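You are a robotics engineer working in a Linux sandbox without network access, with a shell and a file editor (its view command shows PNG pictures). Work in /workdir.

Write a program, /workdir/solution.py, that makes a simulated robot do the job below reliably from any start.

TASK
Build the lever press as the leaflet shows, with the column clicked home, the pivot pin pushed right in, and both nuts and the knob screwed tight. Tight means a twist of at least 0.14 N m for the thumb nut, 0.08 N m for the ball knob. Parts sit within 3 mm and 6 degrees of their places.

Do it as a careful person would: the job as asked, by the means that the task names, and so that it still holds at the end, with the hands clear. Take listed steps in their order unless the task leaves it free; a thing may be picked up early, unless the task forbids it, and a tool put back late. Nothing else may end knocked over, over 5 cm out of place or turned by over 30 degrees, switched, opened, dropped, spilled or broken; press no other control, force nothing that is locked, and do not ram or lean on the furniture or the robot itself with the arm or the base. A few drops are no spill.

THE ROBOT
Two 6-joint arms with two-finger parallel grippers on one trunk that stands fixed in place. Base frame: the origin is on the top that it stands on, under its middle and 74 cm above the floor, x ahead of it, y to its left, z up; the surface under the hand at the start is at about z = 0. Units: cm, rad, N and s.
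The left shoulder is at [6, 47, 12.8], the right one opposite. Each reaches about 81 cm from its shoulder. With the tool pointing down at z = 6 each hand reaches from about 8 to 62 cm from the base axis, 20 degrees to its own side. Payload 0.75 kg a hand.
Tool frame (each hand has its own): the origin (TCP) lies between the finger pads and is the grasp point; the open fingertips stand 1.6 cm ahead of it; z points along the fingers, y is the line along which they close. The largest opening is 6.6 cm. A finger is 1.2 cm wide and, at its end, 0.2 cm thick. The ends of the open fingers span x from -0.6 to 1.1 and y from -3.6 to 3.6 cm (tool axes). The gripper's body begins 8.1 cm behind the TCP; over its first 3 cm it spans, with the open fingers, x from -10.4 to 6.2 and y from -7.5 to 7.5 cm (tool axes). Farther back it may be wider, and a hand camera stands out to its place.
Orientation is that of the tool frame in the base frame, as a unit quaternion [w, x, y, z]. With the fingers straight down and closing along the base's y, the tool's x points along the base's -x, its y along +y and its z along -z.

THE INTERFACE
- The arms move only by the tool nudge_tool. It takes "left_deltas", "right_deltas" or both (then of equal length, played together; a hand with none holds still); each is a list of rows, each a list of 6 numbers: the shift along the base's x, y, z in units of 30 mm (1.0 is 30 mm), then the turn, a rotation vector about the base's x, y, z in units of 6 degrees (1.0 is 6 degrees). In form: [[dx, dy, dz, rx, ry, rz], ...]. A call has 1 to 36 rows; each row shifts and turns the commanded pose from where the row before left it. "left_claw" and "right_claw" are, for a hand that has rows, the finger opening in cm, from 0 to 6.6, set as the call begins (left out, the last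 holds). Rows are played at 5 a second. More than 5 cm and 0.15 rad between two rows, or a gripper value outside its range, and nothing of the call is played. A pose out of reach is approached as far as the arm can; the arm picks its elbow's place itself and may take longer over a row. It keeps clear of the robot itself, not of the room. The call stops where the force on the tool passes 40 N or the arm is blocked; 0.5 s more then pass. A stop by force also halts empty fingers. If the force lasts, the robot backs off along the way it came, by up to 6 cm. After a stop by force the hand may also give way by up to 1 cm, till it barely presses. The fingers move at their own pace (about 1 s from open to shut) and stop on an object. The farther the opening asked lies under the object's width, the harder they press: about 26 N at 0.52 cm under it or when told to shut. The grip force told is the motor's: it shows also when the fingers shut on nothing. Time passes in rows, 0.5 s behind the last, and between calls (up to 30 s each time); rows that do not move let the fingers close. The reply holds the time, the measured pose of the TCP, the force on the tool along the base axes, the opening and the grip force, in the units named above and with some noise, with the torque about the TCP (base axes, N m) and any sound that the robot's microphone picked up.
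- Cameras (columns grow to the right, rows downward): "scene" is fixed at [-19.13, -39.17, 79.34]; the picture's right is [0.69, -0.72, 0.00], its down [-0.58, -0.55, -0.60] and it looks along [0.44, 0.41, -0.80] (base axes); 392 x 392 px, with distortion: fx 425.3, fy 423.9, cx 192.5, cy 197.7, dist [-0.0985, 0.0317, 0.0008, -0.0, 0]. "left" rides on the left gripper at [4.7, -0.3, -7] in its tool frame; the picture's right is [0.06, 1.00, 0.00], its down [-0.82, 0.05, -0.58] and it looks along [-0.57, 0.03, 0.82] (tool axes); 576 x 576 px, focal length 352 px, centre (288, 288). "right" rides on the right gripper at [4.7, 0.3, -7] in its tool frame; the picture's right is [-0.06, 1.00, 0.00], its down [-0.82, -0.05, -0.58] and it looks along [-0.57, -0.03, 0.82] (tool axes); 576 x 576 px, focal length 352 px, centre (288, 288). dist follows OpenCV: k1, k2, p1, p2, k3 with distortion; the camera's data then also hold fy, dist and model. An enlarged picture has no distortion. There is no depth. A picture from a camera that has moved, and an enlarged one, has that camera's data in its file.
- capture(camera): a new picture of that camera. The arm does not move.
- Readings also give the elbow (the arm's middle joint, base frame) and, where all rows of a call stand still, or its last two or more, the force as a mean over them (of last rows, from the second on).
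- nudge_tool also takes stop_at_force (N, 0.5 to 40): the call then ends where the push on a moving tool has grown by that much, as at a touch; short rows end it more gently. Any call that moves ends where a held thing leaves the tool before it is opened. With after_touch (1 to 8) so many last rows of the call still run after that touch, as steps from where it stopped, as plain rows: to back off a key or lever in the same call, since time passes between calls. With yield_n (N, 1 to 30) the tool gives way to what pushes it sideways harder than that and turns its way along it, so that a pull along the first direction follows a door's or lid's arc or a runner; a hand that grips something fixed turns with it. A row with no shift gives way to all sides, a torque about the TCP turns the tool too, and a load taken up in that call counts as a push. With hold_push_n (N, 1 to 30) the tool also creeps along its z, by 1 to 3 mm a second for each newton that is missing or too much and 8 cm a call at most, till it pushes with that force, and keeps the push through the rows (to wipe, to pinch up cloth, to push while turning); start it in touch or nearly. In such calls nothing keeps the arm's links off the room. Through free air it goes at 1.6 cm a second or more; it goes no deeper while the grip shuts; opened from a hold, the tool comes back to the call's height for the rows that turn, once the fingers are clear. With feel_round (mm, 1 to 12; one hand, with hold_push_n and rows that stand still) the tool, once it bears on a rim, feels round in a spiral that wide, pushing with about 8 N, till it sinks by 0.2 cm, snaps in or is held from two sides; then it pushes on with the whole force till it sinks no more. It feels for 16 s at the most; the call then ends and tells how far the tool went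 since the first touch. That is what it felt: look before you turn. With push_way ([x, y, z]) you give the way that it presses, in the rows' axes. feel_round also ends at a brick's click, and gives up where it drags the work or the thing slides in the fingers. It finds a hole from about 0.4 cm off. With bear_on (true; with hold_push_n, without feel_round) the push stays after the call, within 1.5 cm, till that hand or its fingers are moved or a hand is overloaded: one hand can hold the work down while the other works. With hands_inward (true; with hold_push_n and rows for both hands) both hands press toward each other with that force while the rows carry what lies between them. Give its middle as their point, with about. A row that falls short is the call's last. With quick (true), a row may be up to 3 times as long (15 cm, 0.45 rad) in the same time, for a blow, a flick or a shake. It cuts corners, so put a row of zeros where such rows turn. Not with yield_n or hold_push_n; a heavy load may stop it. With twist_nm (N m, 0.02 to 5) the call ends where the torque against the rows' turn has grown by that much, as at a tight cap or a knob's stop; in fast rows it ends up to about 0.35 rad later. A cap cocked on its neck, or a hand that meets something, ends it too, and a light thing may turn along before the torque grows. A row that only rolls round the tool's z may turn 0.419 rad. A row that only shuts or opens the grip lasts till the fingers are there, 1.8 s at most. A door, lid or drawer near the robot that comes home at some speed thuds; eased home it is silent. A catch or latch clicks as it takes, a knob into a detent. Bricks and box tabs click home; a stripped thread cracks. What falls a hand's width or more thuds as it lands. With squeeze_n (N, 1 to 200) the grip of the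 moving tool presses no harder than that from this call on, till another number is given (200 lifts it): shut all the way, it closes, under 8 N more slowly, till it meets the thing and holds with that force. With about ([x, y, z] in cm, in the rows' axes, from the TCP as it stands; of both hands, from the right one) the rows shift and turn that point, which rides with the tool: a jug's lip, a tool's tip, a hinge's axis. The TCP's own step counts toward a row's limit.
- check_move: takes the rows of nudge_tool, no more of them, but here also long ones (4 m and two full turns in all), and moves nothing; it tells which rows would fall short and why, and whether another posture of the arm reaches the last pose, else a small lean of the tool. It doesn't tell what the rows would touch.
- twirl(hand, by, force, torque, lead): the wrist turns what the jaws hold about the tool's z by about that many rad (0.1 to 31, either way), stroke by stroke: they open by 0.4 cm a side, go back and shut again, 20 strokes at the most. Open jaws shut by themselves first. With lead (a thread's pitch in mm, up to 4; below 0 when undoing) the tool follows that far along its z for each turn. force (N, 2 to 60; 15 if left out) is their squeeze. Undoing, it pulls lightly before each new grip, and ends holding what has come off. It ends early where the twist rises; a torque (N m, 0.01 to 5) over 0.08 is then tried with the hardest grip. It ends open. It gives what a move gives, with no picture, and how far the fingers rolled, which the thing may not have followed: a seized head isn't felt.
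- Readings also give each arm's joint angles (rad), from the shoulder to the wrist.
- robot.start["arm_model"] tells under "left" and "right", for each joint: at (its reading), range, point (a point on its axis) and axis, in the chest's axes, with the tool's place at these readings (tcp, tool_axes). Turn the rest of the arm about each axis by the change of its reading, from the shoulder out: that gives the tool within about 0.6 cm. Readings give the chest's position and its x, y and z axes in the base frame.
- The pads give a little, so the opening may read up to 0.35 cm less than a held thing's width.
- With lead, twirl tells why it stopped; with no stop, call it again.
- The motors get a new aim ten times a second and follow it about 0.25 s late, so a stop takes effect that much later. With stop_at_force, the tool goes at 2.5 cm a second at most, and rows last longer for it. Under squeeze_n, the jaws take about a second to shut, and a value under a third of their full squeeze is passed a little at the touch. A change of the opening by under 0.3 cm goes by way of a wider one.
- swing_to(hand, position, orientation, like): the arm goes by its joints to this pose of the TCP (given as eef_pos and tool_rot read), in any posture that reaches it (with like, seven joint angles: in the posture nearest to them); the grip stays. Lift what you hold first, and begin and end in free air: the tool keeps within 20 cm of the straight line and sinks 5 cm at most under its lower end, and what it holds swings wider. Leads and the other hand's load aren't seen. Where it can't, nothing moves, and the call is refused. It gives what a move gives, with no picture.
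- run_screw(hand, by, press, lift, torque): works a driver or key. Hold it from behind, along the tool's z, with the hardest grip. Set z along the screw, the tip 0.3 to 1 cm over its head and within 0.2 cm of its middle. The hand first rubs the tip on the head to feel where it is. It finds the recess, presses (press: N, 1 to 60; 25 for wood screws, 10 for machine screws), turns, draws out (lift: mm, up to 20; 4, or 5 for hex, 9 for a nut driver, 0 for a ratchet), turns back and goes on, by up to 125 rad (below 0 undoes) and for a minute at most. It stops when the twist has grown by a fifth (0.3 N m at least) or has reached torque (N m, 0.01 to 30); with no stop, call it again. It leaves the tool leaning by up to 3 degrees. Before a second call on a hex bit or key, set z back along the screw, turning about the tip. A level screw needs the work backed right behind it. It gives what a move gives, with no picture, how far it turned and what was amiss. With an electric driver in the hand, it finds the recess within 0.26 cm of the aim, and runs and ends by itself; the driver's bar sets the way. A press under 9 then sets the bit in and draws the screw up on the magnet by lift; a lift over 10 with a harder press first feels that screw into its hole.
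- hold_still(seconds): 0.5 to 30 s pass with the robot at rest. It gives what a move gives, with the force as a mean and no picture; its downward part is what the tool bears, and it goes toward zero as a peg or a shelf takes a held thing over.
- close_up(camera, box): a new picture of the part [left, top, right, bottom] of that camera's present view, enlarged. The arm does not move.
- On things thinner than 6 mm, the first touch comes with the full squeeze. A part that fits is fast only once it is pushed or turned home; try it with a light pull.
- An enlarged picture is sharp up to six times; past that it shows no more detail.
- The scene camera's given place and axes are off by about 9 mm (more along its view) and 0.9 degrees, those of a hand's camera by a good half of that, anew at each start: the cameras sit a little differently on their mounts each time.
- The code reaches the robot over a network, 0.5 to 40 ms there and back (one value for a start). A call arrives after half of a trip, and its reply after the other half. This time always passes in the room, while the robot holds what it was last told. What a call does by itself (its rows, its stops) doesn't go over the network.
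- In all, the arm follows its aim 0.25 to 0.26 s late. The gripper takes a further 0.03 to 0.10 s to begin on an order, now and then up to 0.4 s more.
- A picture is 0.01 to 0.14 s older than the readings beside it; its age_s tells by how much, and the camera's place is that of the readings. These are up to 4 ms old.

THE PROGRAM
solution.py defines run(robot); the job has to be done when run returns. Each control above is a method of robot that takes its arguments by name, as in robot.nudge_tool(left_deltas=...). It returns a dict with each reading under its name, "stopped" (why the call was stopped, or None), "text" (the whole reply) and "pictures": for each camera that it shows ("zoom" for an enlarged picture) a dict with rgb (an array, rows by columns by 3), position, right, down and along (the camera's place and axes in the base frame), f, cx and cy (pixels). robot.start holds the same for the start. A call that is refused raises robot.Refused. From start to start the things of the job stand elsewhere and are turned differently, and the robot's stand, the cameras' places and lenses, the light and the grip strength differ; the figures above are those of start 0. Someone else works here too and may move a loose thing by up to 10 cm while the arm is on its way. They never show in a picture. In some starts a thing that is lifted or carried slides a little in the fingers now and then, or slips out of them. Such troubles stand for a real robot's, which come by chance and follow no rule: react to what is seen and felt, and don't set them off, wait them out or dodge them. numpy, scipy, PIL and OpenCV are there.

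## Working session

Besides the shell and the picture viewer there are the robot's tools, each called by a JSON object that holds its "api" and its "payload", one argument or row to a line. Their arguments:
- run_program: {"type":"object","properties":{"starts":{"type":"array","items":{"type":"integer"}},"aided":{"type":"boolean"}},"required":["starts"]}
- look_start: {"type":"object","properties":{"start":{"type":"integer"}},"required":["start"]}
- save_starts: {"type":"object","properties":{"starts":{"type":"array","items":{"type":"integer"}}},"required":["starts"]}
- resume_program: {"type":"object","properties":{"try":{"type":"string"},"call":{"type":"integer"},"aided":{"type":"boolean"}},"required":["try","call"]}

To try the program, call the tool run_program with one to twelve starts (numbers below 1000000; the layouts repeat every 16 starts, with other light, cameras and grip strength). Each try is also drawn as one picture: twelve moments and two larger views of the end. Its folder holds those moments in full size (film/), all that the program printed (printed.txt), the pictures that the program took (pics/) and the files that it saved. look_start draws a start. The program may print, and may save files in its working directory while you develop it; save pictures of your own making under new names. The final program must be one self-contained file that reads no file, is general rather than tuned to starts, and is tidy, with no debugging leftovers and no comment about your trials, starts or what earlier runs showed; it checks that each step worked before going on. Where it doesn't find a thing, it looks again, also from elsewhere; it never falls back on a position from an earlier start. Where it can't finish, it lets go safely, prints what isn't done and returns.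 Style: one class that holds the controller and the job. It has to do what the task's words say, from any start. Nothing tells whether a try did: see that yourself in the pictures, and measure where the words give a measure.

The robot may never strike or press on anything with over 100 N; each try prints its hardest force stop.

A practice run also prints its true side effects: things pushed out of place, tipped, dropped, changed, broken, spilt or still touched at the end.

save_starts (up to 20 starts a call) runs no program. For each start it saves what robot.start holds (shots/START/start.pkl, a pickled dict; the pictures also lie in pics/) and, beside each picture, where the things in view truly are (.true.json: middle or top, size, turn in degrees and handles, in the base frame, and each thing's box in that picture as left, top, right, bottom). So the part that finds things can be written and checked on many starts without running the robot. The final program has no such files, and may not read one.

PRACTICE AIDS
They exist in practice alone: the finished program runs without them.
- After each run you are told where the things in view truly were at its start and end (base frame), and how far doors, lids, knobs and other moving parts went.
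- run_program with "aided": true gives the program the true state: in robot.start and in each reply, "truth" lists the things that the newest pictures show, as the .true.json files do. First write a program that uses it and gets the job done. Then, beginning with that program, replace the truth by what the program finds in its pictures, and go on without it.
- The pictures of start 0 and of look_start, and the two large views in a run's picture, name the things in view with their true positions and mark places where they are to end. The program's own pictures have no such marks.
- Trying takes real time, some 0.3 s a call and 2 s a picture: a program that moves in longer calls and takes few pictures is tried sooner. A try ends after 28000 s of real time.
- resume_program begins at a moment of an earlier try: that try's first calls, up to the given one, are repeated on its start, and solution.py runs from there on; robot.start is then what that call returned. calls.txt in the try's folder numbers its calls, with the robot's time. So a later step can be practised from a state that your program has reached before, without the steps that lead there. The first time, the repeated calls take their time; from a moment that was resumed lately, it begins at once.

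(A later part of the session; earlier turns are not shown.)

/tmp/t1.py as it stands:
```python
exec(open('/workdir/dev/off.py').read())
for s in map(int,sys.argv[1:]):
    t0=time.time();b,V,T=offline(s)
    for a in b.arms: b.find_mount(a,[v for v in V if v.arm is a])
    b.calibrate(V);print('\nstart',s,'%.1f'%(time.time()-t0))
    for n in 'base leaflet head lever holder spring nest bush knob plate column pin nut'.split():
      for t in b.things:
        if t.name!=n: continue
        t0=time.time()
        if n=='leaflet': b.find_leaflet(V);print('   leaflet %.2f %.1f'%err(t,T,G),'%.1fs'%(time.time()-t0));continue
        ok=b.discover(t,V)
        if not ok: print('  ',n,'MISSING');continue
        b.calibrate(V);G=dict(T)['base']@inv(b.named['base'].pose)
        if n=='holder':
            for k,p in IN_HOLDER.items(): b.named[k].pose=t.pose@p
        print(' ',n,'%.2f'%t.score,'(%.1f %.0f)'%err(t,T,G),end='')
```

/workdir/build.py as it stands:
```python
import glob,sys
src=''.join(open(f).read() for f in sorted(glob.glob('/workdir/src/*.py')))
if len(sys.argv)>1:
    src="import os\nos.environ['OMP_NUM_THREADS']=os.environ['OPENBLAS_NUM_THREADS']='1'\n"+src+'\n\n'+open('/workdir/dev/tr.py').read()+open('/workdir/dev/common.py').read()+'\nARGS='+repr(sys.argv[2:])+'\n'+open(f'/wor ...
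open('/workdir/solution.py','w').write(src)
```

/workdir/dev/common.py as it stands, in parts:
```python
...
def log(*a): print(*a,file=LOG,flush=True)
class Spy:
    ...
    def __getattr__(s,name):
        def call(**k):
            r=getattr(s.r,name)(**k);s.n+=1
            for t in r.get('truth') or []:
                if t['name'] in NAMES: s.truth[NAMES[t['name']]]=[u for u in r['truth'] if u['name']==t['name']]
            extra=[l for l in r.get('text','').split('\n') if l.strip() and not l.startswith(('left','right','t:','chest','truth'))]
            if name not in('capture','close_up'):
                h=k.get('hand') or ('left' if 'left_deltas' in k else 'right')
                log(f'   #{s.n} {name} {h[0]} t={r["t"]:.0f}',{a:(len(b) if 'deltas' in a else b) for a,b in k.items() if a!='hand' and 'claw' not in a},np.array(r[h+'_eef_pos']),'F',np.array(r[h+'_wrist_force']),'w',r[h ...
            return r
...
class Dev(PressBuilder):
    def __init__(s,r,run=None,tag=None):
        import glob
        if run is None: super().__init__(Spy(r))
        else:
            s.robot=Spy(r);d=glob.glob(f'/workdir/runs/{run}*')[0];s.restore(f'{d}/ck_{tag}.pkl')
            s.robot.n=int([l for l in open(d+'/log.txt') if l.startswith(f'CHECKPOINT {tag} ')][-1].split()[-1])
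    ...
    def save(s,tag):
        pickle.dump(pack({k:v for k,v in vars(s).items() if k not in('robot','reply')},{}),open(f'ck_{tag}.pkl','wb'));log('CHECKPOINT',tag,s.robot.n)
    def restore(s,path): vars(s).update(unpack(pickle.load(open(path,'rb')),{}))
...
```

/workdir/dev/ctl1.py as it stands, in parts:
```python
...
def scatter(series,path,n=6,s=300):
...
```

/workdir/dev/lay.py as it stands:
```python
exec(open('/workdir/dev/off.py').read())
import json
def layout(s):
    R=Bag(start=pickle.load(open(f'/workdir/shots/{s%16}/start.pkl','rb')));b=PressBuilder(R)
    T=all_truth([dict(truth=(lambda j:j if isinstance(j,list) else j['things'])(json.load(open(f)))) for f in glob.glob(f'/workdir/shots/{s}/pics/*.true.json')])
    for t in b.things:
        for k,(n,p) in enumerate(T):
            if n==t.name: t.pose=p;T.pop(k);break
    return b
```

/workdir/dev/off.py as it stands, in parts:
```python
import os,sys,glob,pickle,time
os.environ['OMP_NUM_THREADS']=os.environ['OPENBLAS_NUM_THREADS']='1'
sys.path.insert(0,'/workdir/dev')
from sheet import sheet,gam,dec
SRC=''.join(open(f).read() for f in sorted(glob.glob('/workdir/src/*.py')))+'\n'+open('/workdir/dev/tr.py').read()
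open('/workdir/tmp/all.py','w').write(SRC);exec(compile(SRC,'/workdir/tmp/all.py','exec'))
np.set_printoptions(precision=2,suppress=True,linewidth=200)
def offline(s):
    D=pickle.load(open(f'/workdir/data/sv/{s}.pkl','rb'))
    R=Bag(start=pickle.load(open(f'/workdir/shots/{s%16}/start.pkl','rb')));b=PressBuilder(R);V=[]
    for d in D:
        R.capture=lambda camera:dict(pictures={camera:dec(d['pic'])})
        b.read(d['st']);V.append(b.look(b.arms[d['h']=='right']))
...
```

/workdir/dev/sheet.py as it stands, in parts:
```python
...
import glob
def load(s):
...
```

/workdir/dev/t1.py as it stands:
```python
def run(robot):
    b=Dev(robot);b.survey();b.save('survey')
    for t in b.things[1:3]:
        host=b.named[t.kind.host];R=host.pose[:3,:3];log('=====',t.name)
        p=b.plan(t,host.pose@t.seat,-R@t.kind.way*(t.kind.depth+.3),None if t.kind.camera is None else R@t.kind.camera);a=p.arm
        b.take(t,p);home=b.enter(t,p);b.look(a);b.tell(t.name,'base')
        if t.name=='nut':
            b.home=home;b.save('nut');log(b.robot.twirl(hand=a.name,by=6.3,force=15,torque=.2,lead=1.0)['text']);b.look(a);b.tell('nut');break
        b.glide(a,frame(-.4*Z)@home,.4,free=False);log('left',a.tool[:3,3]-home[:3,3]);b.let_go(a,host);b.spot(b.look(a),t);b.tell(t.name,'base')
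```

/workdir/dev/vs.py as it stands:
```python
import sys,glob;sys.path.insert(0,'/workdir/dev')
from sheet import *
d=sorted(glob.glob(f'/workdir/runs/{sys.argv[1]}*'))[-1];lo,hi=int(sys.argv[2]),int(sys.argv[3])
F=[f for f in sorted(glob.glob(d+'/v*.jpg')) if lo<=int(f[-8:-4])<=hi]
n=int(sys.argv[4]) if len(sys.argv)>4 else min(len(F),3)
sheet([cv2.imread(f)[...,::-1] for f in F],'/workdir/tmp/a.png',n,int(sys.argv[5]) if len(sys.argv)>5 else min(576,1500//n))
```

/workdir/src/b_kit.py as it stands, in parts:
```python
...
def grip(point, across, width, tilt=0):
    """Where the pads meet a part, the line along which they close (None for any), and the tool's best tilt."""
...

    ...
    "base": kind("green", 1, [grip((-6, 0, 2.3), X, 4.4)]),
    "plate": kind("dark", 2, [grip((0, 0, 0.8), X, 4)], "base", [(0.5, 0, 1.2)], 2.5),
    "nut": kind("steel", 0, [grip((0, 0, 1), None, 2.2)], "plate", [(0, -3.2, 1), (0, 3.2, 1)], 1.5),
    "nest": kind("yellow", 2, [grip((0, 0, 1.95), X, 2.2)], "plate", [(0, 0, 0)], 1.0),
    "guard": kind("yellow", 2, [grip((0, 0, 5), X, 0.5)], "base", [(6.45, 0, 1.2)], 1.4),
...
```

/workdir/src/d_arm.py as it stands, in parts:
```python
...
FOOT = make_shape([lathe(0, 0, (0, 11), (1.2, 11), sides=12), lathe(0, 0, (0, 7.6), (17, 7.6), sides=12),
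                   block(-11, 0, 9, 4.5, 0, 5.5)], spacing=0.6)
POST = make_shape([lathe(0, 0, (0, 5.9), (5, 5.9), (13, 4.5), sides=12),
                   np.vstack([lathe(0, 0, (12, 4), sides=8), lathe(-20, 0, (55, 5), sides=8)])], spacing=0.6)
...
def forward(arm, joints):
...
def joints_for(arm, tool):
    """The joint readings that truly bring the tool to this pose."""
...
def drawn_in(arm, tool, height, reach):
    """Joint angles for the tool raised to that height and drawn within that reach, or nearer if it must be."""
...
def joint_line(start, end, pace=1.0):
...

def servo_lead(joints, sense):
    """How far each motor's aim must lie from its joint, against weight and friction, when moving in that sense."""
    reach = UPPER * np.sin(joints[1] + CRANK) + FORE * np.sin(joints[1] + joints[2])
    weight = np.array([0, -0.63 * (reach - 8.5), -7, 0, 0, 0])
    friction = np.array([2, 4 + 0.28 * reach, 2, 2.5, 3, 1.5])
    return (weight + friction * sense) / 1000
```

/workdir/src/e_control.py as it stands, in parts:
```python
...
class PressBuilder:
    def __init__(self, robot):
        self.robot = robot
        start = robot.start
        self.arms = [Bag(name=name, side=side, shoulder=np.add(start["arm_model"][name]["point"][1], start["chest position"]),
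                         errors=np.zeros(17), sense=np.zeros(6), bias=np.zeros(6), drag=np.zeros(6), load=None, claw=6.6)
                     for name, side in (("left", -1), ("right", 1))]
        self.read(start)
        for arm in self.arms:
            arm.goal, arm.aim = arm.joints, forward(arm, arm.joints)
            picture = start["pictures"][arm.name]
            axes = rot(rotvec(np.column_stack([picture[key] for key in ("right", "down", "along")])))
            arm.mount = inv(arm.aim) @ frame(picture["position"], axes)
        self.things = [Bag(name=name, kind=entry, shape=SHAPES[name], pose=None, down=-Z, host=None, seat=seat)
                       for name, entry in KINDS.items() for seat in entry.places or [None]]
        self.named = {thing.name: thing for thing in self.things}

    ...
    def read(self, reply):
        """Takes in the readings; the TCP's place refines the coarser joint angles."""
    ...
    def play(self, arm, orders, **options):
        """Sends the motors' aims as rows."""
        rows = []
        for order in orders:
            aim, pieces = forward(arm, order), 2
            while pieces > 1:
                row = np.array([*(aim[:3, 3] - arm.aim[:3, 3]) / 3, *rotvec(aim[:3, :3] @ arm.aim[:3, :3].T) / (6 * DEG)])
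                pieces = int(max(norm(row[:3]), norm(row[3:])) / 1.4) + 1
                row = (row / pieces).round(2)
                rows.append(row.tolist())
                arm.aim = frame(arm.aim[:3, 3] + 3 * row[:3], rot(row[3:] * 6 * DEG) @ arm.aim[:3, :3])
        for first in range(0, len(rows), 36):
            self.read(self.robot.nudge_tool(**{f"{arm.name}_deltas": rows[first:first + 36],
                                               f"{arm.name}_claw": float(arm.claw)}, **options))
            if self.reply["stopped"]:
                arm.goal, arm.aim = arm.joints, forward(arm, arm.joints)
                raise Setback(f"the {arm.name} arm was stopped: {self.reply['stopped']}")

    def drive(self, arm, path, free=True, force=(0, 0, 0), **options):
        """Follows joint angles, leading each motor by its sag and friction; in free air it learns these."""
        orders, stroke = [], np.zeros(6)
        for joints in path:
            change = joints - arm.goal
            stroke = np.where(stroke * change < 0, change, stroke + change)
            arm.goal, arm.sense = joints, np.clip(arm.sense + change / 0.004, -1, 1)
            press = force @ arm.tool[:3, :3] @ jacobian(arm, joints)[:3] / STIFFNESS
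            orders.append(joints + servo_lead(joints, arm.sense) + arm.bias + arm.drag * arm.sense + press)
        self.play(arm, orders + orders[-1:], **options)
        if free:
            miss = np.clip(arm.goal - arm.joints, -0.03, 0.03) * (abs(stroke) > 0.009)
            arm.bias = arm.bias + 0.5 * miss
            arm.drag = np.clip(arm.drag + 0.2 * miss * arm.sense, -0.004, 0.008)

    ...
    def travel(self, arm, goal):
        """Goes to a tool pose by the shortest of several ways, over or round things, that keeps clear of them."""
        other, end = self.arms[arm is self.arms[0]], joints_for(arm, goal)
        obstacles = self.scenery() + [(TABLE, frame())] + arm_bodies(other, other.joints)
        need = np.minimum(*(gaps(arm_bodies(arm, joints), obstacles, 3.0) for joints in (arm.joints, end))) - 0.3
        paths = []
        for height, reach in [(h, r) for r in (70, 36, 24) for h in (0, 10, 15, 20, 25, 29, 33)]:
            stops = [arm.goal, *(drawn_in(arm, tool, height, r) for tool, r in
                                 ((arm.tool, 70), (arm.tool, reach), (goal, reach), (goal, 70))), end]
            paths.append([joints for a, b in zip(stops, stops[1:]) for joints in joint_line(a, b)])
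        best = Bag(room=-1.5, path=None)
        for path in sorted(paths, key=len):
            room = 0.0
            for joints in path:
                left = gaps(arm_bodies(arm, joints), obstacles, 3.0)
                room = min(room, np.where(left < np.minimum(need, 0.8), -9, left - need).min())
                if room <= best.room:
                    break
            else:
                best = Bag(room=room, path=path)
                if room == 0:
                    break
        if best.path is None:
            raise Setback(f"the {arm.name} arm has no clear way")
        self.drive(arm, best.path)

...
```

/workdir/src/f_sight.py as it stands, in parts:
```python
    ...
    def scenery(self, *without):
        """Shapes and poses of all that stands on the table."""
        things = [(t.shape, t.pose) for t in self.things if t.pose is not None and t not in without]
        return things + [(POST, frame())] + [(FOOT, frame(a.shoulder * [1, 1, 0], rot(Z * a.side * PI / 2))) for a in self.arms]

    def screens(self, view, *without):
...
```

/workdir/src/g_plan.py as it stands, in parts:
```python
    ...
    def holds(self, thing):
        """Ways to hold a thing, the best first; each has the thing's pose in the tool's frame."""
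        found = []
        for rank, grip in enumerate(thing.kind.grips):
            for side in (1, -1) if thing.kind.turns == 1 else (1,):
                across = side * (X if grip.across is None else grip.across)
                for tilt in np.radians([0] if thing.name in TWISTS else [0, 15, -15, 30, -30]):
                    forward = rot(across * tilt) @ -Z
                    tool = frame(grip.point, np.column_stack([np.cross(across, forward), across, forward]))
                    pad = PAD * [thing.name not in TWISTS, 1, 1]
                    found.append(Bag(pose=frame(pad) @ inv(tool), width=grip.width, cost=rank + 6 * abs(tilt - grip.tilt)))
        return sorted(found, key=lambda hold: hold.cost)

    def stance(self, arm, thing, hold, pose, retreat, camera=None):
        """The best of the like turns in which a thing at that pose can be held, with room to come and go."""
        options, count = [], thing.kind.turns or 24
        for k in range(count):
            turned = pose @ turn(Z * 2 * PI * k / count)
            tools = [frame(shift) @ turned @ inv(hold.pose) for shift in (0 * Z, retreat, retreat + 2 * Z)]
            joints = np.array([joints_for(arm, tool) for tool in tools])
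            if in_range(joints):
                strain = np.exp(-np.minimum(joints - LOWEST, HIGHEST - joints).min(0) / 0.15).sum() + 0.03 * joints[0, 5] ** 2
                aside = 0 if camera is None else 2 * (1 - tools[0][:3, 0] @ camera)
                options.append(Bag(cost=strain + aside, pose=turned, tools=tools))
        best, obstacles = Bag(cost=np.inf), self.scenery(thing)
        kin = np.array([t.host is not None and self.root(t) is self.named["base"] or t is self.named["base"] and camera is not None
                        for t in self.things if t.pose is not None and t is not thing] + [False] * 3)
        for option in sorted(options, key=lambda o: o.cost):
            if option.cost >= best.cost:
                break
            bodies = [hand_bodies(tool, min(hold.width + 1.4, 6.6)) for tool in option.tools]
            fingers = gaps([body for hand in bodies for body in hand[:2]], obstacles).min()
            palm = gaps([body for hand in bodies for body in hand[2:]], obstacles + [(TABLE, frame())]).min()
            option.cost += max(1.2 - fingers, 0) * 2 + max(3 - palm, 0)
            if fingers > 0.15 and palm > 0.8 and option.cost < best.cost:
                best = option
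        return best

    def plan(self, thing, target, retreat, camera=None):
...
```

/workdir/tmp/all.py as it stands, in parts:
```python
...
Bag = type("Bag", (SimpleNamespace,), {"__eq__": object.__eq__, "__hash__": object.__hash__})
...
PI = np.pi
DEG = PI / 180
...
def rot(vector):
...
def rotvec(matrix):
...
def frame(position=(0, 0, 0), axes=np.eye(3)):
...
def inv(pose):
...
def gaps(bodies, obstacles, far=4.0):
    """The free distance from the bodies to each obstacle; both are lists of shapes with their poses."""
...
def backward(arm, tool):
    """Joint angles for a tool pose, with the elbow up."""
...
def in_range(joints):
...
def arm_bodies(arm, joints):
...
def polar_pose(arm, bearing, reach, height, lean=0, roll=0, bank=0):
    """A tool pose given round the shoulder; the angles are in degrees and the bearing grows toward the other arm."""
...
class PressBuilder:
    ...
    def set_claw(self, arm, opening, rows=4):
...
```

```bash
cd /workdir && python3 - <<'E'
s=open('/workdir/src/f_sight.py').read()
s=s.replace("        return things + [(POST, frame())] + [(FOOT, frame(a.shoulder * [1, 1, 0], rot(Z * a.side * PI / 2))) for a in self.arms]\n","        return things + self.body\n")
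open('/workdir/src/f_sight.py','w').write(s)
s=open('/workdir/src/e_control.py').read()
s=s.replace("        self.named =","        self.body = [(POST, frame())] + [(FOOT, frame(arm.shoulder * [1, 1, 0])) for arm in self.arms]\n        self.named =")
s=s.replace("""                row = np.array([*(aim[:3, 3] - arm.aim[:3, 3]) / 3, *rotvec(aim[:3, :3] @ arm.aim[:3, :3].T) / (6 * DEG)])
""","""                row = row_between(arm.aim, aim)
""")
s=s.replace("    def drive(",'''    def allowed(self, arm, path):
        """Whether the robot would let the arm follow these joint angles."""
        poses = [arm.aim] + [forward(arm, joints) for joints in path[::-(len(path) // 30 + 1)][::-1]]
        try:
            reply = self.robot.check_move(**{f"{arm.name}_deltas": [row_between(*two).tolist() for two in zip(poses, poses[1:])]})
        except self.robot.Refused:
            return False
        return "fall short" not in reply["text"]

    def drive(''')
s=s.replace("""            else:
                best = Bag(room=room, path=path)
                if room == 0:
                    break
""","""            if room > best.room and self.allowed(arm, path):
                best = Bag(room=room, path=path)
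                if room == 0:
                    break
""")
open('/workdir/src/e_control.py','w').write(s)
s=open('/workdir/src/d_arm.py').read()
s=s.replace("def servo_lead(",'''def row_between(start, end):
    return np.array([*(end[:3, 3] - start[:3, 3]) / 3, *rotvec(end @ inv(start)) / (6 * DEG)])


def servo_lead(''')
open('/workdir/src/d_arm.py','w').write(s)
s=open('/workdir/src/g_plan.py').read()
a=s.index("        kin = np.array(");b=s.index("        for option in sorted(options")
s=s[:a]+s[b:]
s=s.replace("""                best = option
        return best
""","""                over = drawn_in(arm, option.tools[0], 24, 70)
                way = joint_line(arm.goal, over, 5) + [joints_for(arm, frame(-0.5 * Z) @ tool) for tool in option.tools[::-1]]
                if gaps(bodies[0], self.body, 10.0).min() > 9 or self.allowed(arm, way):
                    best = option
        return best
""")
s=s.replace("[0, 15, -15, 30, -30]","[0, 15, -15, 30, -30, 45, -45]")
open('/workdir/src/g_plan.py','w').write(s)
E
sed -i "s/b=Dev(robot);b.survey();b.save('survey')/b=Dev(robot,'017','survey')/; s/;a=p.arm$/;a=p.arm;log(a.name,p.cost,p.hold.cost)/" dev/t1.py; python3 build.py t1
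cat > dev/lg.sh <<'E'
#!/bin/bash
# lg.sh RUN [from-regex] [to-regex]
sed -n "/${2:-.}/,${3:+/}${3:-\$}${3:+/}p" /workdir/runs/$1*/log.txt | grep -v check_move | sed "s/nudge_tool //; s/{'[a-z]*_deltas': \([0-9]*\)}/\1/; s/  */ /g; s/\[ /[/g; s/ \]/]/g" | cut -c1-${W:-330}
E
chmod +x dev/lg.sh; sed -i "s/if name not in('capture','close_up'):/if name not in('capture','close_up','check_move'):/" dev/common.py; python3 build.py t1
```

```text
(no output)
```

{"api": "resume_program", "payload": {
  "try": "017_start6",
  "call": 46,
  "aided": true
}}

```text
start 6: the program crashed; ended at 80 s after 0 calls; force stops 0; side effects: none; picture: runs/019_start6/film.png
truly, at the start (base frame, cm): press base middle [20.5, -0.4, 1.9], turned -158.0 degrees; die plate middle [-10.9, 36.6, 0.5], turned -156.0 degrees; brass nest middle [2.9, 28.4, 1.2], turned 47.0 degrees; press head middle [20.1, 24.3, 4.4], turned -96.0 degrees; guide bush middle [16.6, 11.7, 1.9], turned 119.0 degrees; return spring middle [40.9, -31.6, 1.1], turned 106.0 degrees; steel ram middle [30.5, -14.8, 5.2], turned -104.0 degrees; finger guard middle [29.3, -19.9, 3.4], turned -104.0 degrees; red lever middle [8.3, -17.8, 1.6], turned 180.0 degrees; pivot pin middle [11.6, -26.8, 0.9], turned -89.0 degrees; thumb nut middle [11.2, 21.1, 0.7], turned -106.0 degrees; thumb nut middle [25.0, 37.3, 0.7], turned 78.0 degrees; square column middle [26.6, 30.1, 5.6], turned -61.0 degrees; ball knob middle [-0.1, -30.7, 1.4], turned -52.0 degrees; wooden holder middle [29.9, -17.4, 1.5], turned -104.0 degrees; leaflet middle [46.4, 4.8, 13.3], turned -89.0 degrees
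truly, at the end (base frame, cm): press base middle [20.5, -0.4, 1.9], turned -158.0 degrees; die plate middle [-10.9, 36.6, 0.5], turned -156.0 degrees; brass nest middle [2.9, 28.4, 1.2], turned 47.0 degrees; press head middle [20.1, 24.3, 4.4], turned -96.0 degrees; guide bush middle [16.6, 11.7, 1.9], turned 119.0 degrees; return spring middle [40.9, -31.6, 1.1], turned 106.0 degrees; steel ram middle [30.5, -14.8, 5.2], turned -104.0 degrees; finger guard middle [29.3, -19.9, 3.4], turned -104.0 degrees; red lever middle [8.3, -17.8, 1.6], turned 180.0 degrees; pivot pin middle [11.6, -26.8, 0.9], turned -89.0 degrees; thumb nut middle [11.2, 21.1, 0.7], turned -106.0 degrees; thumb nut middle [25.0, 37.3, 0.7], turned 78.0 degrees; square column middle [26.6, 30.1, 5.6], turned -61.0 degrees; ball knob middle [-0.1, -30.7, 1.4], turned -52.0 degrees; wooden holder middle [29.9, -17.4, 1.5], turned -104.0 degrees; leaflet middle [46.4, 4.8, 13.3], turned -89.0 degrees
Traceback (most recent call last):
  File "solution.py", line 1270, in run
    p=b.plan(t,host.pose@t.seat,-R@t.kind.way*(t.kind.depth+.3),None if t.kind.camera is None else R@t.kind.camera);a=p.arm;log(a.name,p.cost,p.hold.cost)
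  File "solution.py", line 1113, in plan
    take = self.stance(arm, thing, hold, thing.pose, 3 * Z)
  File "solution.py", line 1091, in stance
    best, obstacles = Bag(cost=np.inf), self.scenery(thing)
                                        ~~~~~~~~~~~~^^^^^^^
  File "solution.py", line 833, in scenery
    return things + self.body
                    ^^^^^^^^^
AttributeError: 'Dev' object has no attribute 'body'
```

```bash
cd /workdir && dev/lg.sh 019; python3 dev/vs.py 019 0 999 5
```

```text
===== plateTraceback (most recent call last):
  File "/workdir/dev/vs.py", line 6, in <module>
    sheet([cv2.imread(f)[...,::-1] for f in F],'/workdir/tmp/a.png',n,int(sys.argv[5]) if len(sys.argv)>5 else min(576,1500//n))
    ~~~~~^^^^^^^^^^^^^^^^^^^^^^^^^^^^^^^^^^^^^^^^^^^^^^^^^^^^^^^^^^^^^^^^^^^^^^^^^^^^^^^^^^^^^^^^^^^^^^^^^^^^^^^^^^^^^^^^^^^^^^^
  File "/workdir/dev/sheet.py", line 5, in sheet
    cv2.imwrite(path,np.vstack([np.hstack(ims[i:i+n]) for i in range(0,len(ims),n)])[...,::-1])
                     ~~~~~~~~~^^^^^^^^^^^^^^^^^^^^^^^^^^^^^^^^^^^^^^^^^^^^^^^^^^^^^^
    return _nx.concatenate(arrs, 0, dtype=dtype, casting=casting)
           ~~~~~~~~~~~~~~~^^^^^^^^^^^^^^^^^^^^^^^^^^^^^^^^^^^^^^^
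ValueError: need at least one array to concatenate
```

View /workdir/tmp/a.png

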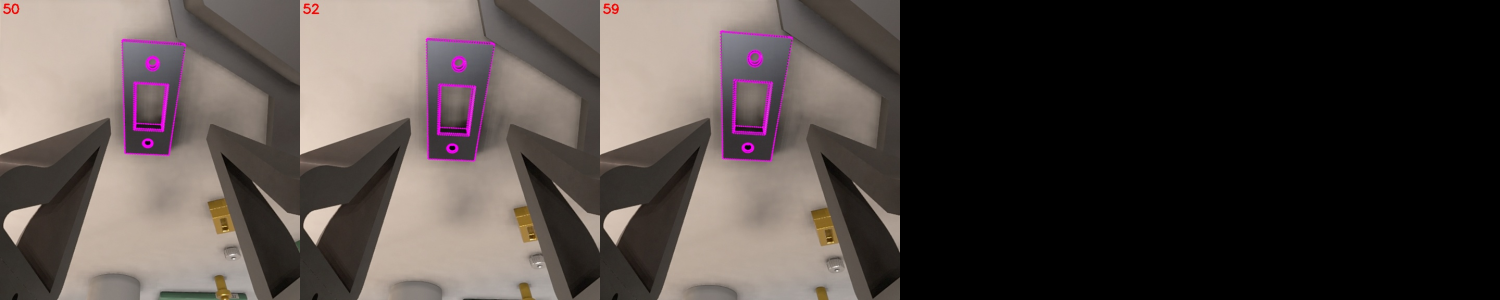

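```bash
cd /workdir && sed -i "s#s.robot=Spy(r);d=glob#super().__init__(Bag(start=pickle.load(open('/workdir/shots/0/start.pkl','rb'))));s.robot=Spy(r);d=glob#; s/not in('robot','reply')/not in('robot','reply','body')/" dev/common.py; python3 build.py t1
```

```text
(no output)
```

{"api": "resume_program", "payload": {
  "try": "017_start6",
  "call": 46,
  "aided": true
}}

```text
start 6: the program crashed; ended at 80 s after 7 calls; force stops 0; side effects: none; picture: runs/020_start6/film.png
truly, at the start (base frame, cm): press base middle [20.5, -0.4, 1.9], turned -158.0 degrees; die plate middle [-10.9, 36.6, 0.5], turned -156.0 degrees; brass nest middle [2.9, 28.4, 1.2], turned 47.0 degrees; press head middle [20.1, 24.3, 4.4], turned -96.0 degrees; guide bush middle [16.6, 11.7, 1.9], turned 119.0 degrees; return spring middle [40.9, -31.6, 1.1], turned 106.0 degrees; steel ram middle [30.5, -14.8, 5.2], turned -104.0 degrees; finger guard middle [29.3, -19.9, 3.4], turned -104.0 degrees; red lever middle [8.3, -17.8, 1.6], turned 180.0 degrees; pivot pin middle [11.6, -26.8, 0.9], turned -89.0 degrees; thumb nut middle [11.2, 21.1, 0.7], turned -106.0 degrees; thumb nut middle [25.0, 37.3, 0.7], turned 78.0 degrees; square column middle [26.6, 30.1, 5.6], turned -61.0 degrees; ball knob middle [-0.1, -30.7, 1.4], turned -52.0 degrees; wooden holder middle [29.9, -17.4, 1.5], turned -104.0 degrees; leaflet middle [46.4, 4.8, 13.3], turned -89.0 degrees
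truly, at the end (base frame, cm): press base middle [20.5, -0.4, 1.9], turned -158.0 degrees; die plate middle [-10.9, 36.6, 0.5], turned -156.0 degrees; brass nest middle [2.9, 28.4, 1.2], turned 47.0 degrees; press head middle [20.1, 24.3, 4.4], turned -96.0 degrees; guide bush middle [16.6, 11.7, 1.9], turned 119.0 degrees; return spring middle [40.9, -31.6, 1.1], turned 106.0 degrees; steel ram middle [30.5, -14.8, 5.2], turned -104.0 degrees; finger guard middle [29.3, -19.9, 3.4], turned -104.0 degrees; red lever middle [8.3, -17.8, 1.6], turned 180.0 degrees; pivot pin middle [11.6, -26.8, 0.9], turned -89.0 degrees; thumb nut middle [11.2, 21.1, 0.7], turned -106.0 degrees; thumb nut middle [25.0, 37.3, 0.7], turned 78.0 degrees; square column middle [26.6, 30.1, 5.6], turned -61.0 degrees; ball knob middle [-0.1, -30.7, 1.4], turned -52.0 degrees; wooden holder middle [29.9, -17.4, 1.5], turned -104.0 degrees; leaflet middle [46.4, 4.8, 13.3], turned -89.0 degrees
Traceback (most recent call last):
  File "solution.py", line 1270, in run
    p=b.plan(t,host.pose@t.seat,-R@t.kind.way*(t.kind.depth+.3),None if t.kind.camera is None else R@t.kind.camera);a=p.arm;log(a.name,p.cost,p.hold.cost)
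                                                                                                                      ^^^^^
AttributeError: 'NoneType' object has no attribute 'arm'
```

```bash
cd /workdir && dev/lg.sh 020; python3 dev/vs.py 020 0 999 5
```

```text
===== plateTraceback (most recent call last):
  File "/workdir/dev/vs.py", line 6, in <module>
    sheet([cv2.imread(f)[...,::-1] for f in F],'/workdir/tmp/a.png',n,int(sys.argv[5]) if len(sys.argv)>5 else min(576,1500//n))
    ~~~~~^^^^^^^^^^^^^^^^^^^^^^^^^^^^^^^^^^^^^^^^^^^^^^^^^^^^^^^^^^^^^^^^^^^^^^^^^^^^^^^^^^^^^^^^^^^^^^^^^^^^^^^^^^^^^^^^^^^^^^^
  File "/workdir/dev/sheet.py", line 5, in sheet
    cv2.imwrite(path,np.vstack([np.hstack(ims[i:i+n]) for i in range(0,len(ims),n)])[...,::-1])
                     ~~~~~~~~~^^^^^^^^^^^^^^^^^^^^^^^^^^^^^^^^^^^^^^^^^^^^^^^^^^^^^^
    return _nx.concatenate(arrs, 0, dtype=dtype, casting=casting)
           ~~~~~~~~~~~~~~~^^^^^^^^^^^^^^^^^^^^^^^^^^^^^^^^^^^^^^^
ValueError: need at least one array to concatenate
```

```bash
cd /workdir && cat > dev/t2.py <<'E'
def run(robot):
    b=Dev(robot,'017','survey');a=b.arms[0];rng=np.random.default_rng(0);out=[]
    while len(out)<4200:
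        c,R=((6,47),(7,30)) if len(out)<3500 else ((0,0),(5,22))
        be=rng.uniform(-2.9,2.9);r=rng.uniform(*R);d=rng.uniform(0,2*PI)
        g=frame([c[0]+r*np.cos(be),c[1]+r*np.sin(be),rng.choice([1.8,rng.uniform(1.5,25)])],rot(rot(Z*d)@X*rng.uniform(0,1.))@rot(Z*rng.uniform(0,2*PI))@rot(Y*PI))
        q=backward(a,g)
        if not in_range(q): continue
        rows=[];p=a.aim;o=backward(a,polar_pose(a,q[0]/DEG,36,26));o[5]=q[5]
        for x in [*np.linspace(a.joints,o,4)[1:],(o+q)/2,q]:
            n=forward(a,x);rows.append(row_between(p,n).tolist());p=n
        t=robot.check_move(left_deltas=rows)['text'];out.append((g,q,t))
    pickle.dump(out,open('/workdir/data/guard.pkl','wb'))
E
sed -i "s#/workdir/data/guard.pkl#guard.pkl#" dev/t2.py; python3 build.py t2
```

```text
(no output)
```

{"api": "resume_program", "payload": {
  "try": "017_start6",
  "call": 46
}}

```text
start 6: the program ran to its end; ended at 85 s after 4200 calls; force stops 0; side effects: none; picture: runs/021_start6/film.png
truly, at the start (base frame, cm): press base middle [20.5, -0.4, 1.9], turned -158.0 degrees; die plate middle [-10.9, 36.6, 0.5], turned -156.0 degrees; brass nest middle [2.9, 28.4, 1.2], turned 47.0 degrees; press head middle [20.1, 24.3, 4.4], turned -96.0 degrees; guide bush middle [16.6, 11.7, 1.9], turned 119.0 degrees; return spring middle [40.9, -31.6, 1.1], turned 106.0 degrees; steel ram middle [30.5, -14.8, 5.2], turned -104.0 degrees; finger guard middle [29.3, -19.9, 3.4], turned -104.0 degrees; red lever middle [8.3, -17.8, 1.6], turned 180.0 degrees; pivot pin middle [11.6, -26.8, 0.9], turned -89.0 degrees; thumb nut middle [11.2, 21.1, 0.7], turned -106.0 degrees; thumb nut middle [25.0, 37.3, 0.7], turned 78.0 degrees; square column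 middle [26.6, 30.1, 5.6], turned -61.0 degrees; ball knob middle [-0.1, -30.7, 1.4], turned -52.0 degrees; wooden holder middle [29.9, -17.4, 1.5], turned -104.0 degrees; leaflet middle [46.4, 4.8, 13.3], turned -89.0 degrees
truly, at the end (base frame, cm): press base middle [20.5, -0.4, 1.9], turned -158.0 degrees; die plate middle [-10.9, 36.6, 0.5], turned -156.0 degrees; brass nest middle [2.9, 28.4, 1.2], turned 47.0 degrees; press head middle [20.1, 24.3, 4.4], turned -96.0 degrees; guide bush middle [16.6, 11.7, 1.9], turned 119.0 degrees; return spring middle [40.9, -31.6, 1.1], turned 106.0 degrees; steel ram middle [30.5, -14.8, 5.2], turned -104.0 degrees; finger guard middle [29.3, -19.9, 3.4], turned -104.0 degrees; red lever middle [8.3, -17.8, 1.6], turned 180.0 degrees; pivot pin middle [11.6, -26.8, 0.9], turned -89.0 degrees; thumb nut middle [11.2, 21.1, 0.7], turned -106.0 degrees; thumb nut middle [25.0, 37.3, 0.7], turned 78.0 degrees; square column middle [26.6, 30.1, 5.6], turned -61.0 degrees; ball knob middle [-0.1, -30.7, 1.4], turned -52.0 degrees; wooden holder middle [29.9, -17.4, 1.5], turned -104.0 degrees; leaflet middle [46.4, 4.8, 13.3], turned -89.0 degrees
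```

```bash
cd /workdir && cp runs/021*/guard.pkl data/ && cat > /tmp/g.py <<'E'
exec(open('/workdir/dev/lay.py').read())
import re,collections
from ctl1 import scatter
D=pickle.load(open('data/guard.pkl','rb'));b=layout(6);a=b.arms[0]
print(collections.Counter(re.sub(r'[-\d.]+','',t)[:110] for _,_,t in D).most_common(8))
bad=np.array(['row 5:' in t for _,_,t in D]);G=np.array([g for g,_,_ in D])
F=np.array([[gaps([x],b.body,12.).min() for x in arm_bodies(a,q)] for _,q,_ in D])
low=G[:,2,3]==1.8;up=G[:,2,2]<-.93;P=G[:,:3,3];f=np.arange(len(D))<3500
S=lambda n,x,y,m:(n,[(x[m&~bad],y[m&~bad]),(x[:0],y[:0]),(x[m&bad],y[m&bad])])
fg=F[:,:2].min(1);pl=F[:,2:].min(1)
scatter([S('low up',P[:,0],P[:,1],low&up&f),S('low',P[:,0],P[:,1],low&f),S('gap f/p',fg,pl,f),S('post',fg,pl,~f)],'tmp/a.png',4,420)
E
python3 /tmp/g.py
```

```text
[('every row is in reach', 3018), ("left hand would fall short: row  (row : the arm would meet the robot's body; short by  cm and  rad; no clear p", 965), ("left hand would fall short: row ,  (row : the arm would meet the robot's body; short by  cm and  rad; no clear", 165), ("left hand would fall short: row ,  (row : the arm would meet the robot's body; short by  cm and  rad; another ", 32), ("left hand would fall short: row  (row : the arm would meet the robot's body; short by  cm and  rad; another po", 19), ('left hand would fall short: row ,  (row : joint  at its end ( is at the shoulder); short by  cm and  rad; anot', 1)]
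```

View /workdir/tmp/a.png

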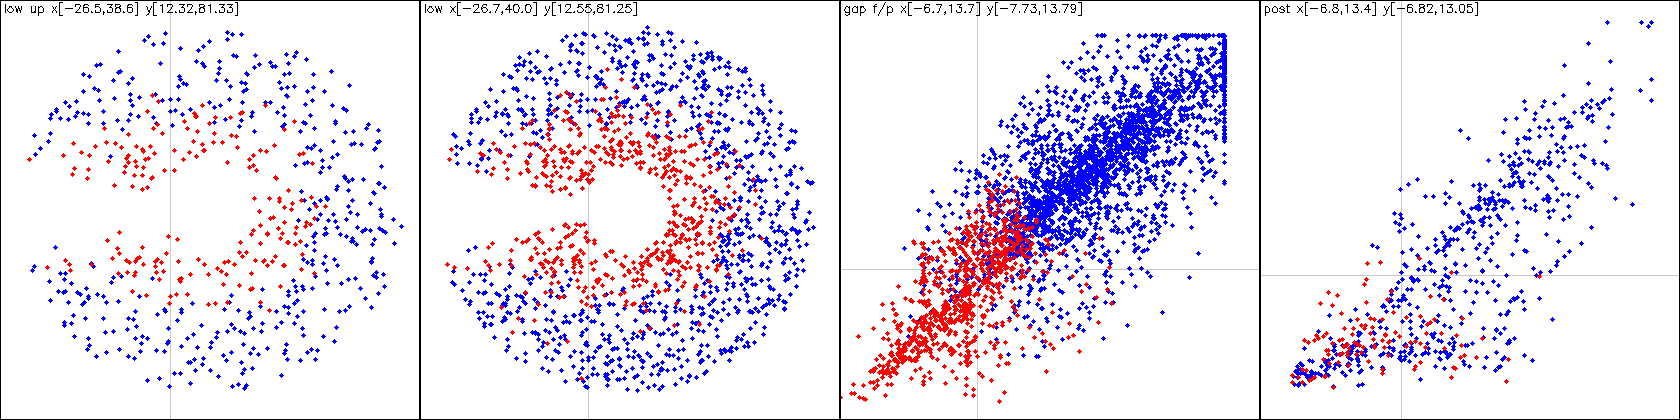

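```bash
cd /workdir && python3 - <<'E'
s=open('/workdir/src/b_kit.py').read()
s=s.replace('[grip((0, 0, 0.8), X, 4)], "base"','[grip((0, y, 0.8), X, 4) for y in (0, 2.4, -2.4)]\n                  + [grip((0, y, 0.8), Y, 2.6) for y in (3.1, -3.1)], "base"')
s=s.replace('[grip((0, 0, 1.95), X, 2.2)]','[grip((0, 0, 1.95), X, 2.2), grip((0, 0, 1.95), Y, 3.6)]')
open('/workdir/src/b_kit.py','w').write(s)
s=open('/workdir/dev/t1.py').read()
s=s.replace("    for t in b.things[1:3]:","""    a=b.arms[0]
    def scan(**k):
        o=[]
        for rr in range(16,27):
            P=[a.aim]+[polar_pose(a,*x) for x in((90,25,27),(150,rr,24),(150,rr,1.8))]
            o.append(int('short' not in robot.check_move(left_deltas=[row_between(*w).tolist() for w in zip(P,P[1:])],**k)['text']));b.robot.n+=1
        return o
    print(scan())
    try: print(scan(left_claw=1.))
    except Exception as e: print(e)
    b.set_claw(a,1.);print(scan());b.set_claw(a,6.6)
    for t in b.things[1:3]:""")
open('/workdir/dev/t1.py','w').write(s)
E
python3 build.py t1
```

```text
(no output)
```

{"api": "resume_program", "payload": {
  "try": "017_start6",
  "call": 46,
  "aided": true
}}

```text
start 6: the program ran to its end; ended at 204 s after 127 calls; force stops 0; side effects: none; picture: runs/022_start6/film.png
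truly, at the start (base frame, cm): press base middle [20.5, -0.4, 1.9], turned -158.0 degrees; die plate middle [-10.9, 36.6, 0.5], turned -156.0 degrees; brass nest middle [2.9, 28.4, 1.2], turned 47.0 degrees; press head middle [20.1, 24.3, 4.4], turned -96.0 degrees; guide bush middle [16.6, 11.7, 1.9], turned 119.0 degrees; return spring middle [40.9, -31.6, 1.1], turned 106.0 degrees; steel ram middle [30.5, -14.8, 5.2], turned -104.0 degrees; finger guard middle [29.3, -19.9, 3.4], turned -104.0 degrees; red lever middle [8.3, -17.8, 1.6], turned 180.0 degrees; pivot pin middle [11.6, -26.8, 0.9], turned -89.0 degrees; thumb nut middle [11.2, 21.1, 0.7], turned -106.0 degrees; thumb nut middle [25.0, 37.3, 0.7], turned 78.0 degrees; square column middle [26.6, 30.1, 5.6], turned -61.0 degrees; ball knob middle [-0.1, -30.7, 1.4], turned -52.0 degrees; wooden holder middle [29.9, -17.4, 1.5], turned -104.0 degrees; leaflet middle [46.4, 4.8, 13.3], turned -89.0 degrees
truly, at the end (base frame, cm): press base middle [20.7, -1.8, 1.9], turned -158.0 degrees; die plate middle [19.9, -0.2, 1.9], turned 21.0 degrees; brass nest middle [2.9, 28.4, 1.2], turned 47.0 degrees; press head middle [20.1, 24.3, 4.4], turned -96.0 degrees; guide bush middle [16.6, 11.7, 1.9], turned 119.0 degrees; return spring middle [40.9, -31.6, 1.1], turned 106.0 degrees; steel ram middle [30.5, -14.8, 5.2], turned -104.0 degrees; finger guard middle [29.3, -19.9, 3.4], turned -104.0 degrees; red lever middle [8.3, -17.8, 1.6], turned 180.0 degrees; pivot pin middle [11.6, -26.8, 0.9], turned -89.0 degrees; thumb nut middle [19.6, 8.0, 1.1], turned 118.0 degrees; thumb nut middle [25.0, 37.3, 0.7], turned 78.0 degrees; square column middle [26.6, 30.1, 5.6], turned -61.0 degrees; ball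 knob middle [-0.1, -30.7, 1.4], turned -52.0 degrees; wooden holder middle [29.9, -17.4, 1.5], turned -104.0 degrees; leaflet middle [46.4, 4.8, 13.3], turned -89.0 degrees
[0, 0, 0, 0, 0, 0, 0, 1, 1, 1, 1]
[0, 0, 0, 0, 0, 0, 0, 1, 1, 1, 1]
[0, 0, 0, 0, 0, 0, 1, 1, 1, 1, 1]
```

```bash
cd /workdir && dev/lg.sh 022; python3 dev/vs.py 022 0 999 5
```

```text
 #69 l t=82 4 [21.99 37.38 26.97] F [4.8 -2.4 3.8] w 1.06 0.0 
 #81 l t=84 4 [21.98 37.39 26.96] F [3. -3.8 4.3] w 6.58 0.1 
===== plate
left 4.1736695090780795 1.0
 #106 l t=92 36 [-11.94 34.33 6.94] F [-0.5 -2.1 8.2] w 6.58 0.1 
 #107 l t=93 3 [-11.97 34.45 6.86] F [-0.5 -2.9 7.9] w 6.58 0.1 
 #108 l t=94 2 [-11.98 34.47 6.82] F [0.3 -1.6 6.7] w 5.59 0.1 
 fit#109 plate 0.77 len 86 [0.09 0.04 0.15] [0.55 -0.07 -0.03]
 #110 l t=96 5 [-12.09 34.25 3.9] F [-3.1 0.3 8.8] w 5.59 0.1 
 fit#111 plate 0.77 len 83 [0.02 0.03 0.13] [0.62 0.07 -0.13]
 #112 l t=97 4 [-12.33 34.1 2.04] F [-3.4 0.9 9.1] w 5.59 0.1 
 #113 l t=99 4 [-12.38 34.07 1.95] F [-10.2 -6.1 -0.9] w 5.59 0.0 
 #114 l t=100 4 [-12.27 33.8 1.96] F [-5.5 -1.7 -4.3] w 5.59 0.0 
 fit#115 plate 0.73 len 78 [-0.01 -0.02 0.13] [0.54 -0.04 0.15]
 #116 l t=101 4 [-12.3 33.79 1.99] F [1.6 2.3 0.6] w 3.95 33.0 
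 #117 l t=103 7 [-12.36 33.71 6.51] F [-4. -1.8 -15.7] w 3.95 33.4 
 fit#118 plate held 0.37 len 78 [-0.02 -0.34 -0.21] [-5.58 0.65 -0.61]
 #122 l t=111 36 [7.07 22.49 9.71] F [-1.4 11.7 -5.9] w 3.95 33.0 
 #123 l t=116 24 [18.63 0.47 8.3] F [-1.5 11.8 20.2] w 3.95 33.1 
 fit#124 plate held 0.29 len 81 [0. -0.19 -0.33] [-2.4 0.13 0.02]
 fit#124 base 0.61 len 85 [0.18 -0.1 0.12] [-0.31 0.13 0.41]
 #125 l t=118 3 [18.38 0.85 5.94] F [-7.6 37.6 2.2] w 3.95 33.1 
 fit#126 plate held 0.55 len 80 [0.03 0.38 0.01] [3.58 -0.83 1.43]
 fit#126 base 0.72 len 49 [-0.06 -0.04 0.2] [-0.16 -0.14 -0.35]
 #127 l t=119 5 [18.68 -0.24 6.41] F [-0.7 -2.3 2.7] w 3.95 33.2 
 #128 l t=121 4 [18.56 -0.13 6.85] F [0.3 -2.4 3.1] w 3.95 32.9 
 #129 l t=122 4 [18.56 -0.08 6.84] F [0.4 -0.8 -4.3] w 3.95 32.1 
 #130 l t=123 4 [18.54 -0.08 6.85] F [0.9 -0.9 -4.1] w 3.95 33.2 
 #131 l t=124 4 [18.54 -0.06 6.86] F [2.2 -5.8 -2.2] w 3.95 33.4 
 #132 l t=126 4 [18.54 -0.04 6.86] F [2.1 -5.8 -4.] w 3.95 32.3 
 settled [0.01 -0.05 2.83]
 #133 l t=128 6 [18.64 -0.28 5.71] F [1. -2.7 3.5] w 3.95 33.2 
 entered [0.12 -0.29 1.69]
 TRUTH plate {'centre': [20.0, -0.2, 3.5], 'yaw': 21.0, 'tilt': 22, 'foot_top_z': [1.4, 5.6]}
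 TRUTH base {'centre': [20.7, -1.8, 1.9], 'yaw': -158.0, 'tilt': 0, 'foot_top_z': [0.0, 3.8]}
 #135 l t=129 7 [18.57 -0.25 3.87] F [0.5 -1.4 9.5] w 3.95 33.0 
left [0.06 -0.22 -0.17]
 #136 l t=130 2 [18.59 -0.25 3.83] F [1. -5.2 -0.3] w 3.95 32.8 
 #137 l t=132 4 [18.63 -0.29 3.84] F [1. -4. -0.8] w 5.38 0.0 
 #138 l t=134 9 [18.62 -0.18 8.68] F [-1. 1.6 -9.1] w 5.38 0.0 
 fit#139 plate 0.71 len 82 [-0.03 -0.41 0.32] [0.24 -0.16 -0.9]
 TRUTH plate {'centre': [19.9, -0.2, 1.9], 'yaw': 21.0, 'tilt': 0, 'foot_top_z': [1.4, 2.4]}
 TRUTH base {'centre': [20.7, -1.8, 1.9], 'yaw': -158.0, 'tilt': 0, 'foot_top_z': [0.0, 3.8]}
===== nut
left 2.0516512823164397 0.0
 #146 l t=139 19 [10.3 19.26 7.78] F [2.9 -14.1 -0.6] w 5.38 0.1 
 #147 l t=140 2 [10.23 19.29 7.79] F [-0.1 -14.4 -0.5] w 3.83 0.1 
 fit#148 nut 0.65 len 19 [-0.05 0.11 0.08] [0.14 0.1 -0.49]
 #149 l t=141 5 [10.22 19.79 4.1] F [0.6 -1.5 6.6] w 3.83 0.0 
 fit#150 nut 0.62 len 18 [-0.03 0.01 0.13] [-0.01 0.03 -0.67]
 #151 l t=143 4 [10.18 19.86 2.22] F [0.2 -2.5 8.] w 3.83 0.1 
 fit#152 nut 0.73 len 17 [0.04 -0.03 0.04] [-0.14 -0.06 -0.77]
 #153 l t=144 4 [10.18 19.87 2.18] F [-1. 0.4 6.1] w 2.1 33.0 
 #154 l t=146 7 [10.24 20.09 6.66] F [-1.2 -0.6 -11.5] w 2.1 32.7 
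 fit#155 nut held 0.67 len 16 [0. 0.01 0.02] [0.04 0.11 0.01]
 #158 l t=151 19 [18.06 1.33 7.28] F [1.6 -4.4 6.2] w 2.1 33.1 
 fit#159 nut held 0.73 len 16 [0.02 0.06 0.06] [0.87 -0.39 -0.02]
 fit#159 plate 0.61 len 38 [0.01 0.03 0.23] [-0.06 0.13 0.17]
 #160 l t=152 4 [18.01 1.43 6.48] F [0.2 -5.9 5.6] w 2.1 33.0 
 fit#161 nut held 0.76 len 16 [-0. 0.02 0.03] [0.25 -0.14 -0.07]
 fit#161 plate 0.65 len 40 [-0.01 0. 0.21] [0.77 0.03 -0.14]
 #162 l t=153 4 [17.97 1.5 6.24] F [0. -3.5 5.5] w 2.1 32.7 
 #163 l t=155 4 [17.88 1.42 6.47] F [2.7 -9.9 3.1] w 2.1 33.2 
 #164 l t=156 4 [18.06 1.46 6.4] F [2. -9.8 2.7] w 2.1 32.7 
 #165 l t=158 4 [18.08 1.44 6.4] F [0.9 -6.1 0.8] w 2.1 33.3 
 #166 l t=159 4 [18.34 1.66 6.39] F [-0.1 4. -0.8] w 2.1 33.0 
 #167 l t=160 4 [18.1 1.47 6.43] F [1.8 -2.8 0.] w 2.1 32.7 
 #168 l t=162 4 [18. 1.34 6.42] F [0.2 -0.3 0.4] w 2.1 32.7 
 #169 l t=163 4 [17.79 1.53 6.4] F [-1.7 7. -0.6] w 2.1 33.2 
 settled [-0.18 0.09 1.91]
 #170 l t=164 6 [17.78 1.46 5.01] F [0.5 -2.4 5.5] w 2.1 33.1 
 entered [-0.19 0. 0.5]
 TRUTH nut {'centre': [18.6, 2.7, 3.4], 'yaw': -173.0, 'tilt': 1, 'foot_top_z': [2.7, 4.2]}
 TRUTH nut {'centre': [25.0, 37.3, 0.7], 'yaw': 78.0, 'tilt': 0, 'foot_top_z': [0.0, 1.4]}
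 TRUTH base {'centre': [20.7, -1.8, 1.9], 'yaw': -158.0, 'tilt': 0, 'foot_top_z': [0.0, 3.8]}
CHECKPOINT nut 171
 #172 twirl l t=204 {'by': 6.3, 'force': 15, 'torque': 0.2, 'lead': 1.0} [19.68 2.32 4.92] F [0.2 -0.8 1.3] w 0.0 23.9 fingers rolled: 2.461 | strokes: 3 | stopped: the grip shut on nothing
t: 203.6
left_eef_pos: [19.68, 2.32, 4.92]
left_tool_rot: [0.023, 0.829, -0.558, 0.038]
left_wrist_force: [0.2, -0.8, 1.3]
left_mean force: [1.05, -1.63, 1.68]
left_ft_torque: [-0.04, 0.09, -0.01]
left_width: 0.0
left_gripper_force: 23.9
left_joint angles: [1.279, 0.428, 0.0, 1.585, -0.016, 1.04, -3.04]
left_elbow: [10.96, 29.86, 37.27]
right_eef_pos: [21.99, -37.29, 27.03]
right_tool_rot: [-0.042, -0.26, 0.965, -0.007]
right_wrist_force: [0.0, 0.3, -0.2]
right_mean force: [0.06, 0.25, -0.07]
right_ft_torque: [0.01, 0.01, 0.01]
right_width: 6.6
right_gripper_force: 0.1
right_joint angles: [0.536, -0.501, 0.0, 1.906, 0.01, 1.822, 0.009]
right_elbow: [-1.72, -51.94, 41.96]
chest position: [-0.01, 0.0, 12.82]
chest axes: [[1.0, 0.0, 0.0], [0.0, 1.0, 0.0], [0.0, 0.0, 1.0]]
fingers rolled: 2.461
strokes: 3
stopped: the grip shut on nothing
 TRUTH nut {'centre': [19.6, 8.0, 1.1], 'yaw': 118.0, 'tilt': 90, 'foot_top_z': [-0.5, 2.7]}
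 TRUTH nut {'centre': [25.0, 37.3, 0.7], 'yaw': 78.0, 'tilt': 0, 'foot_top_z': [0.0, 1.4]}
```

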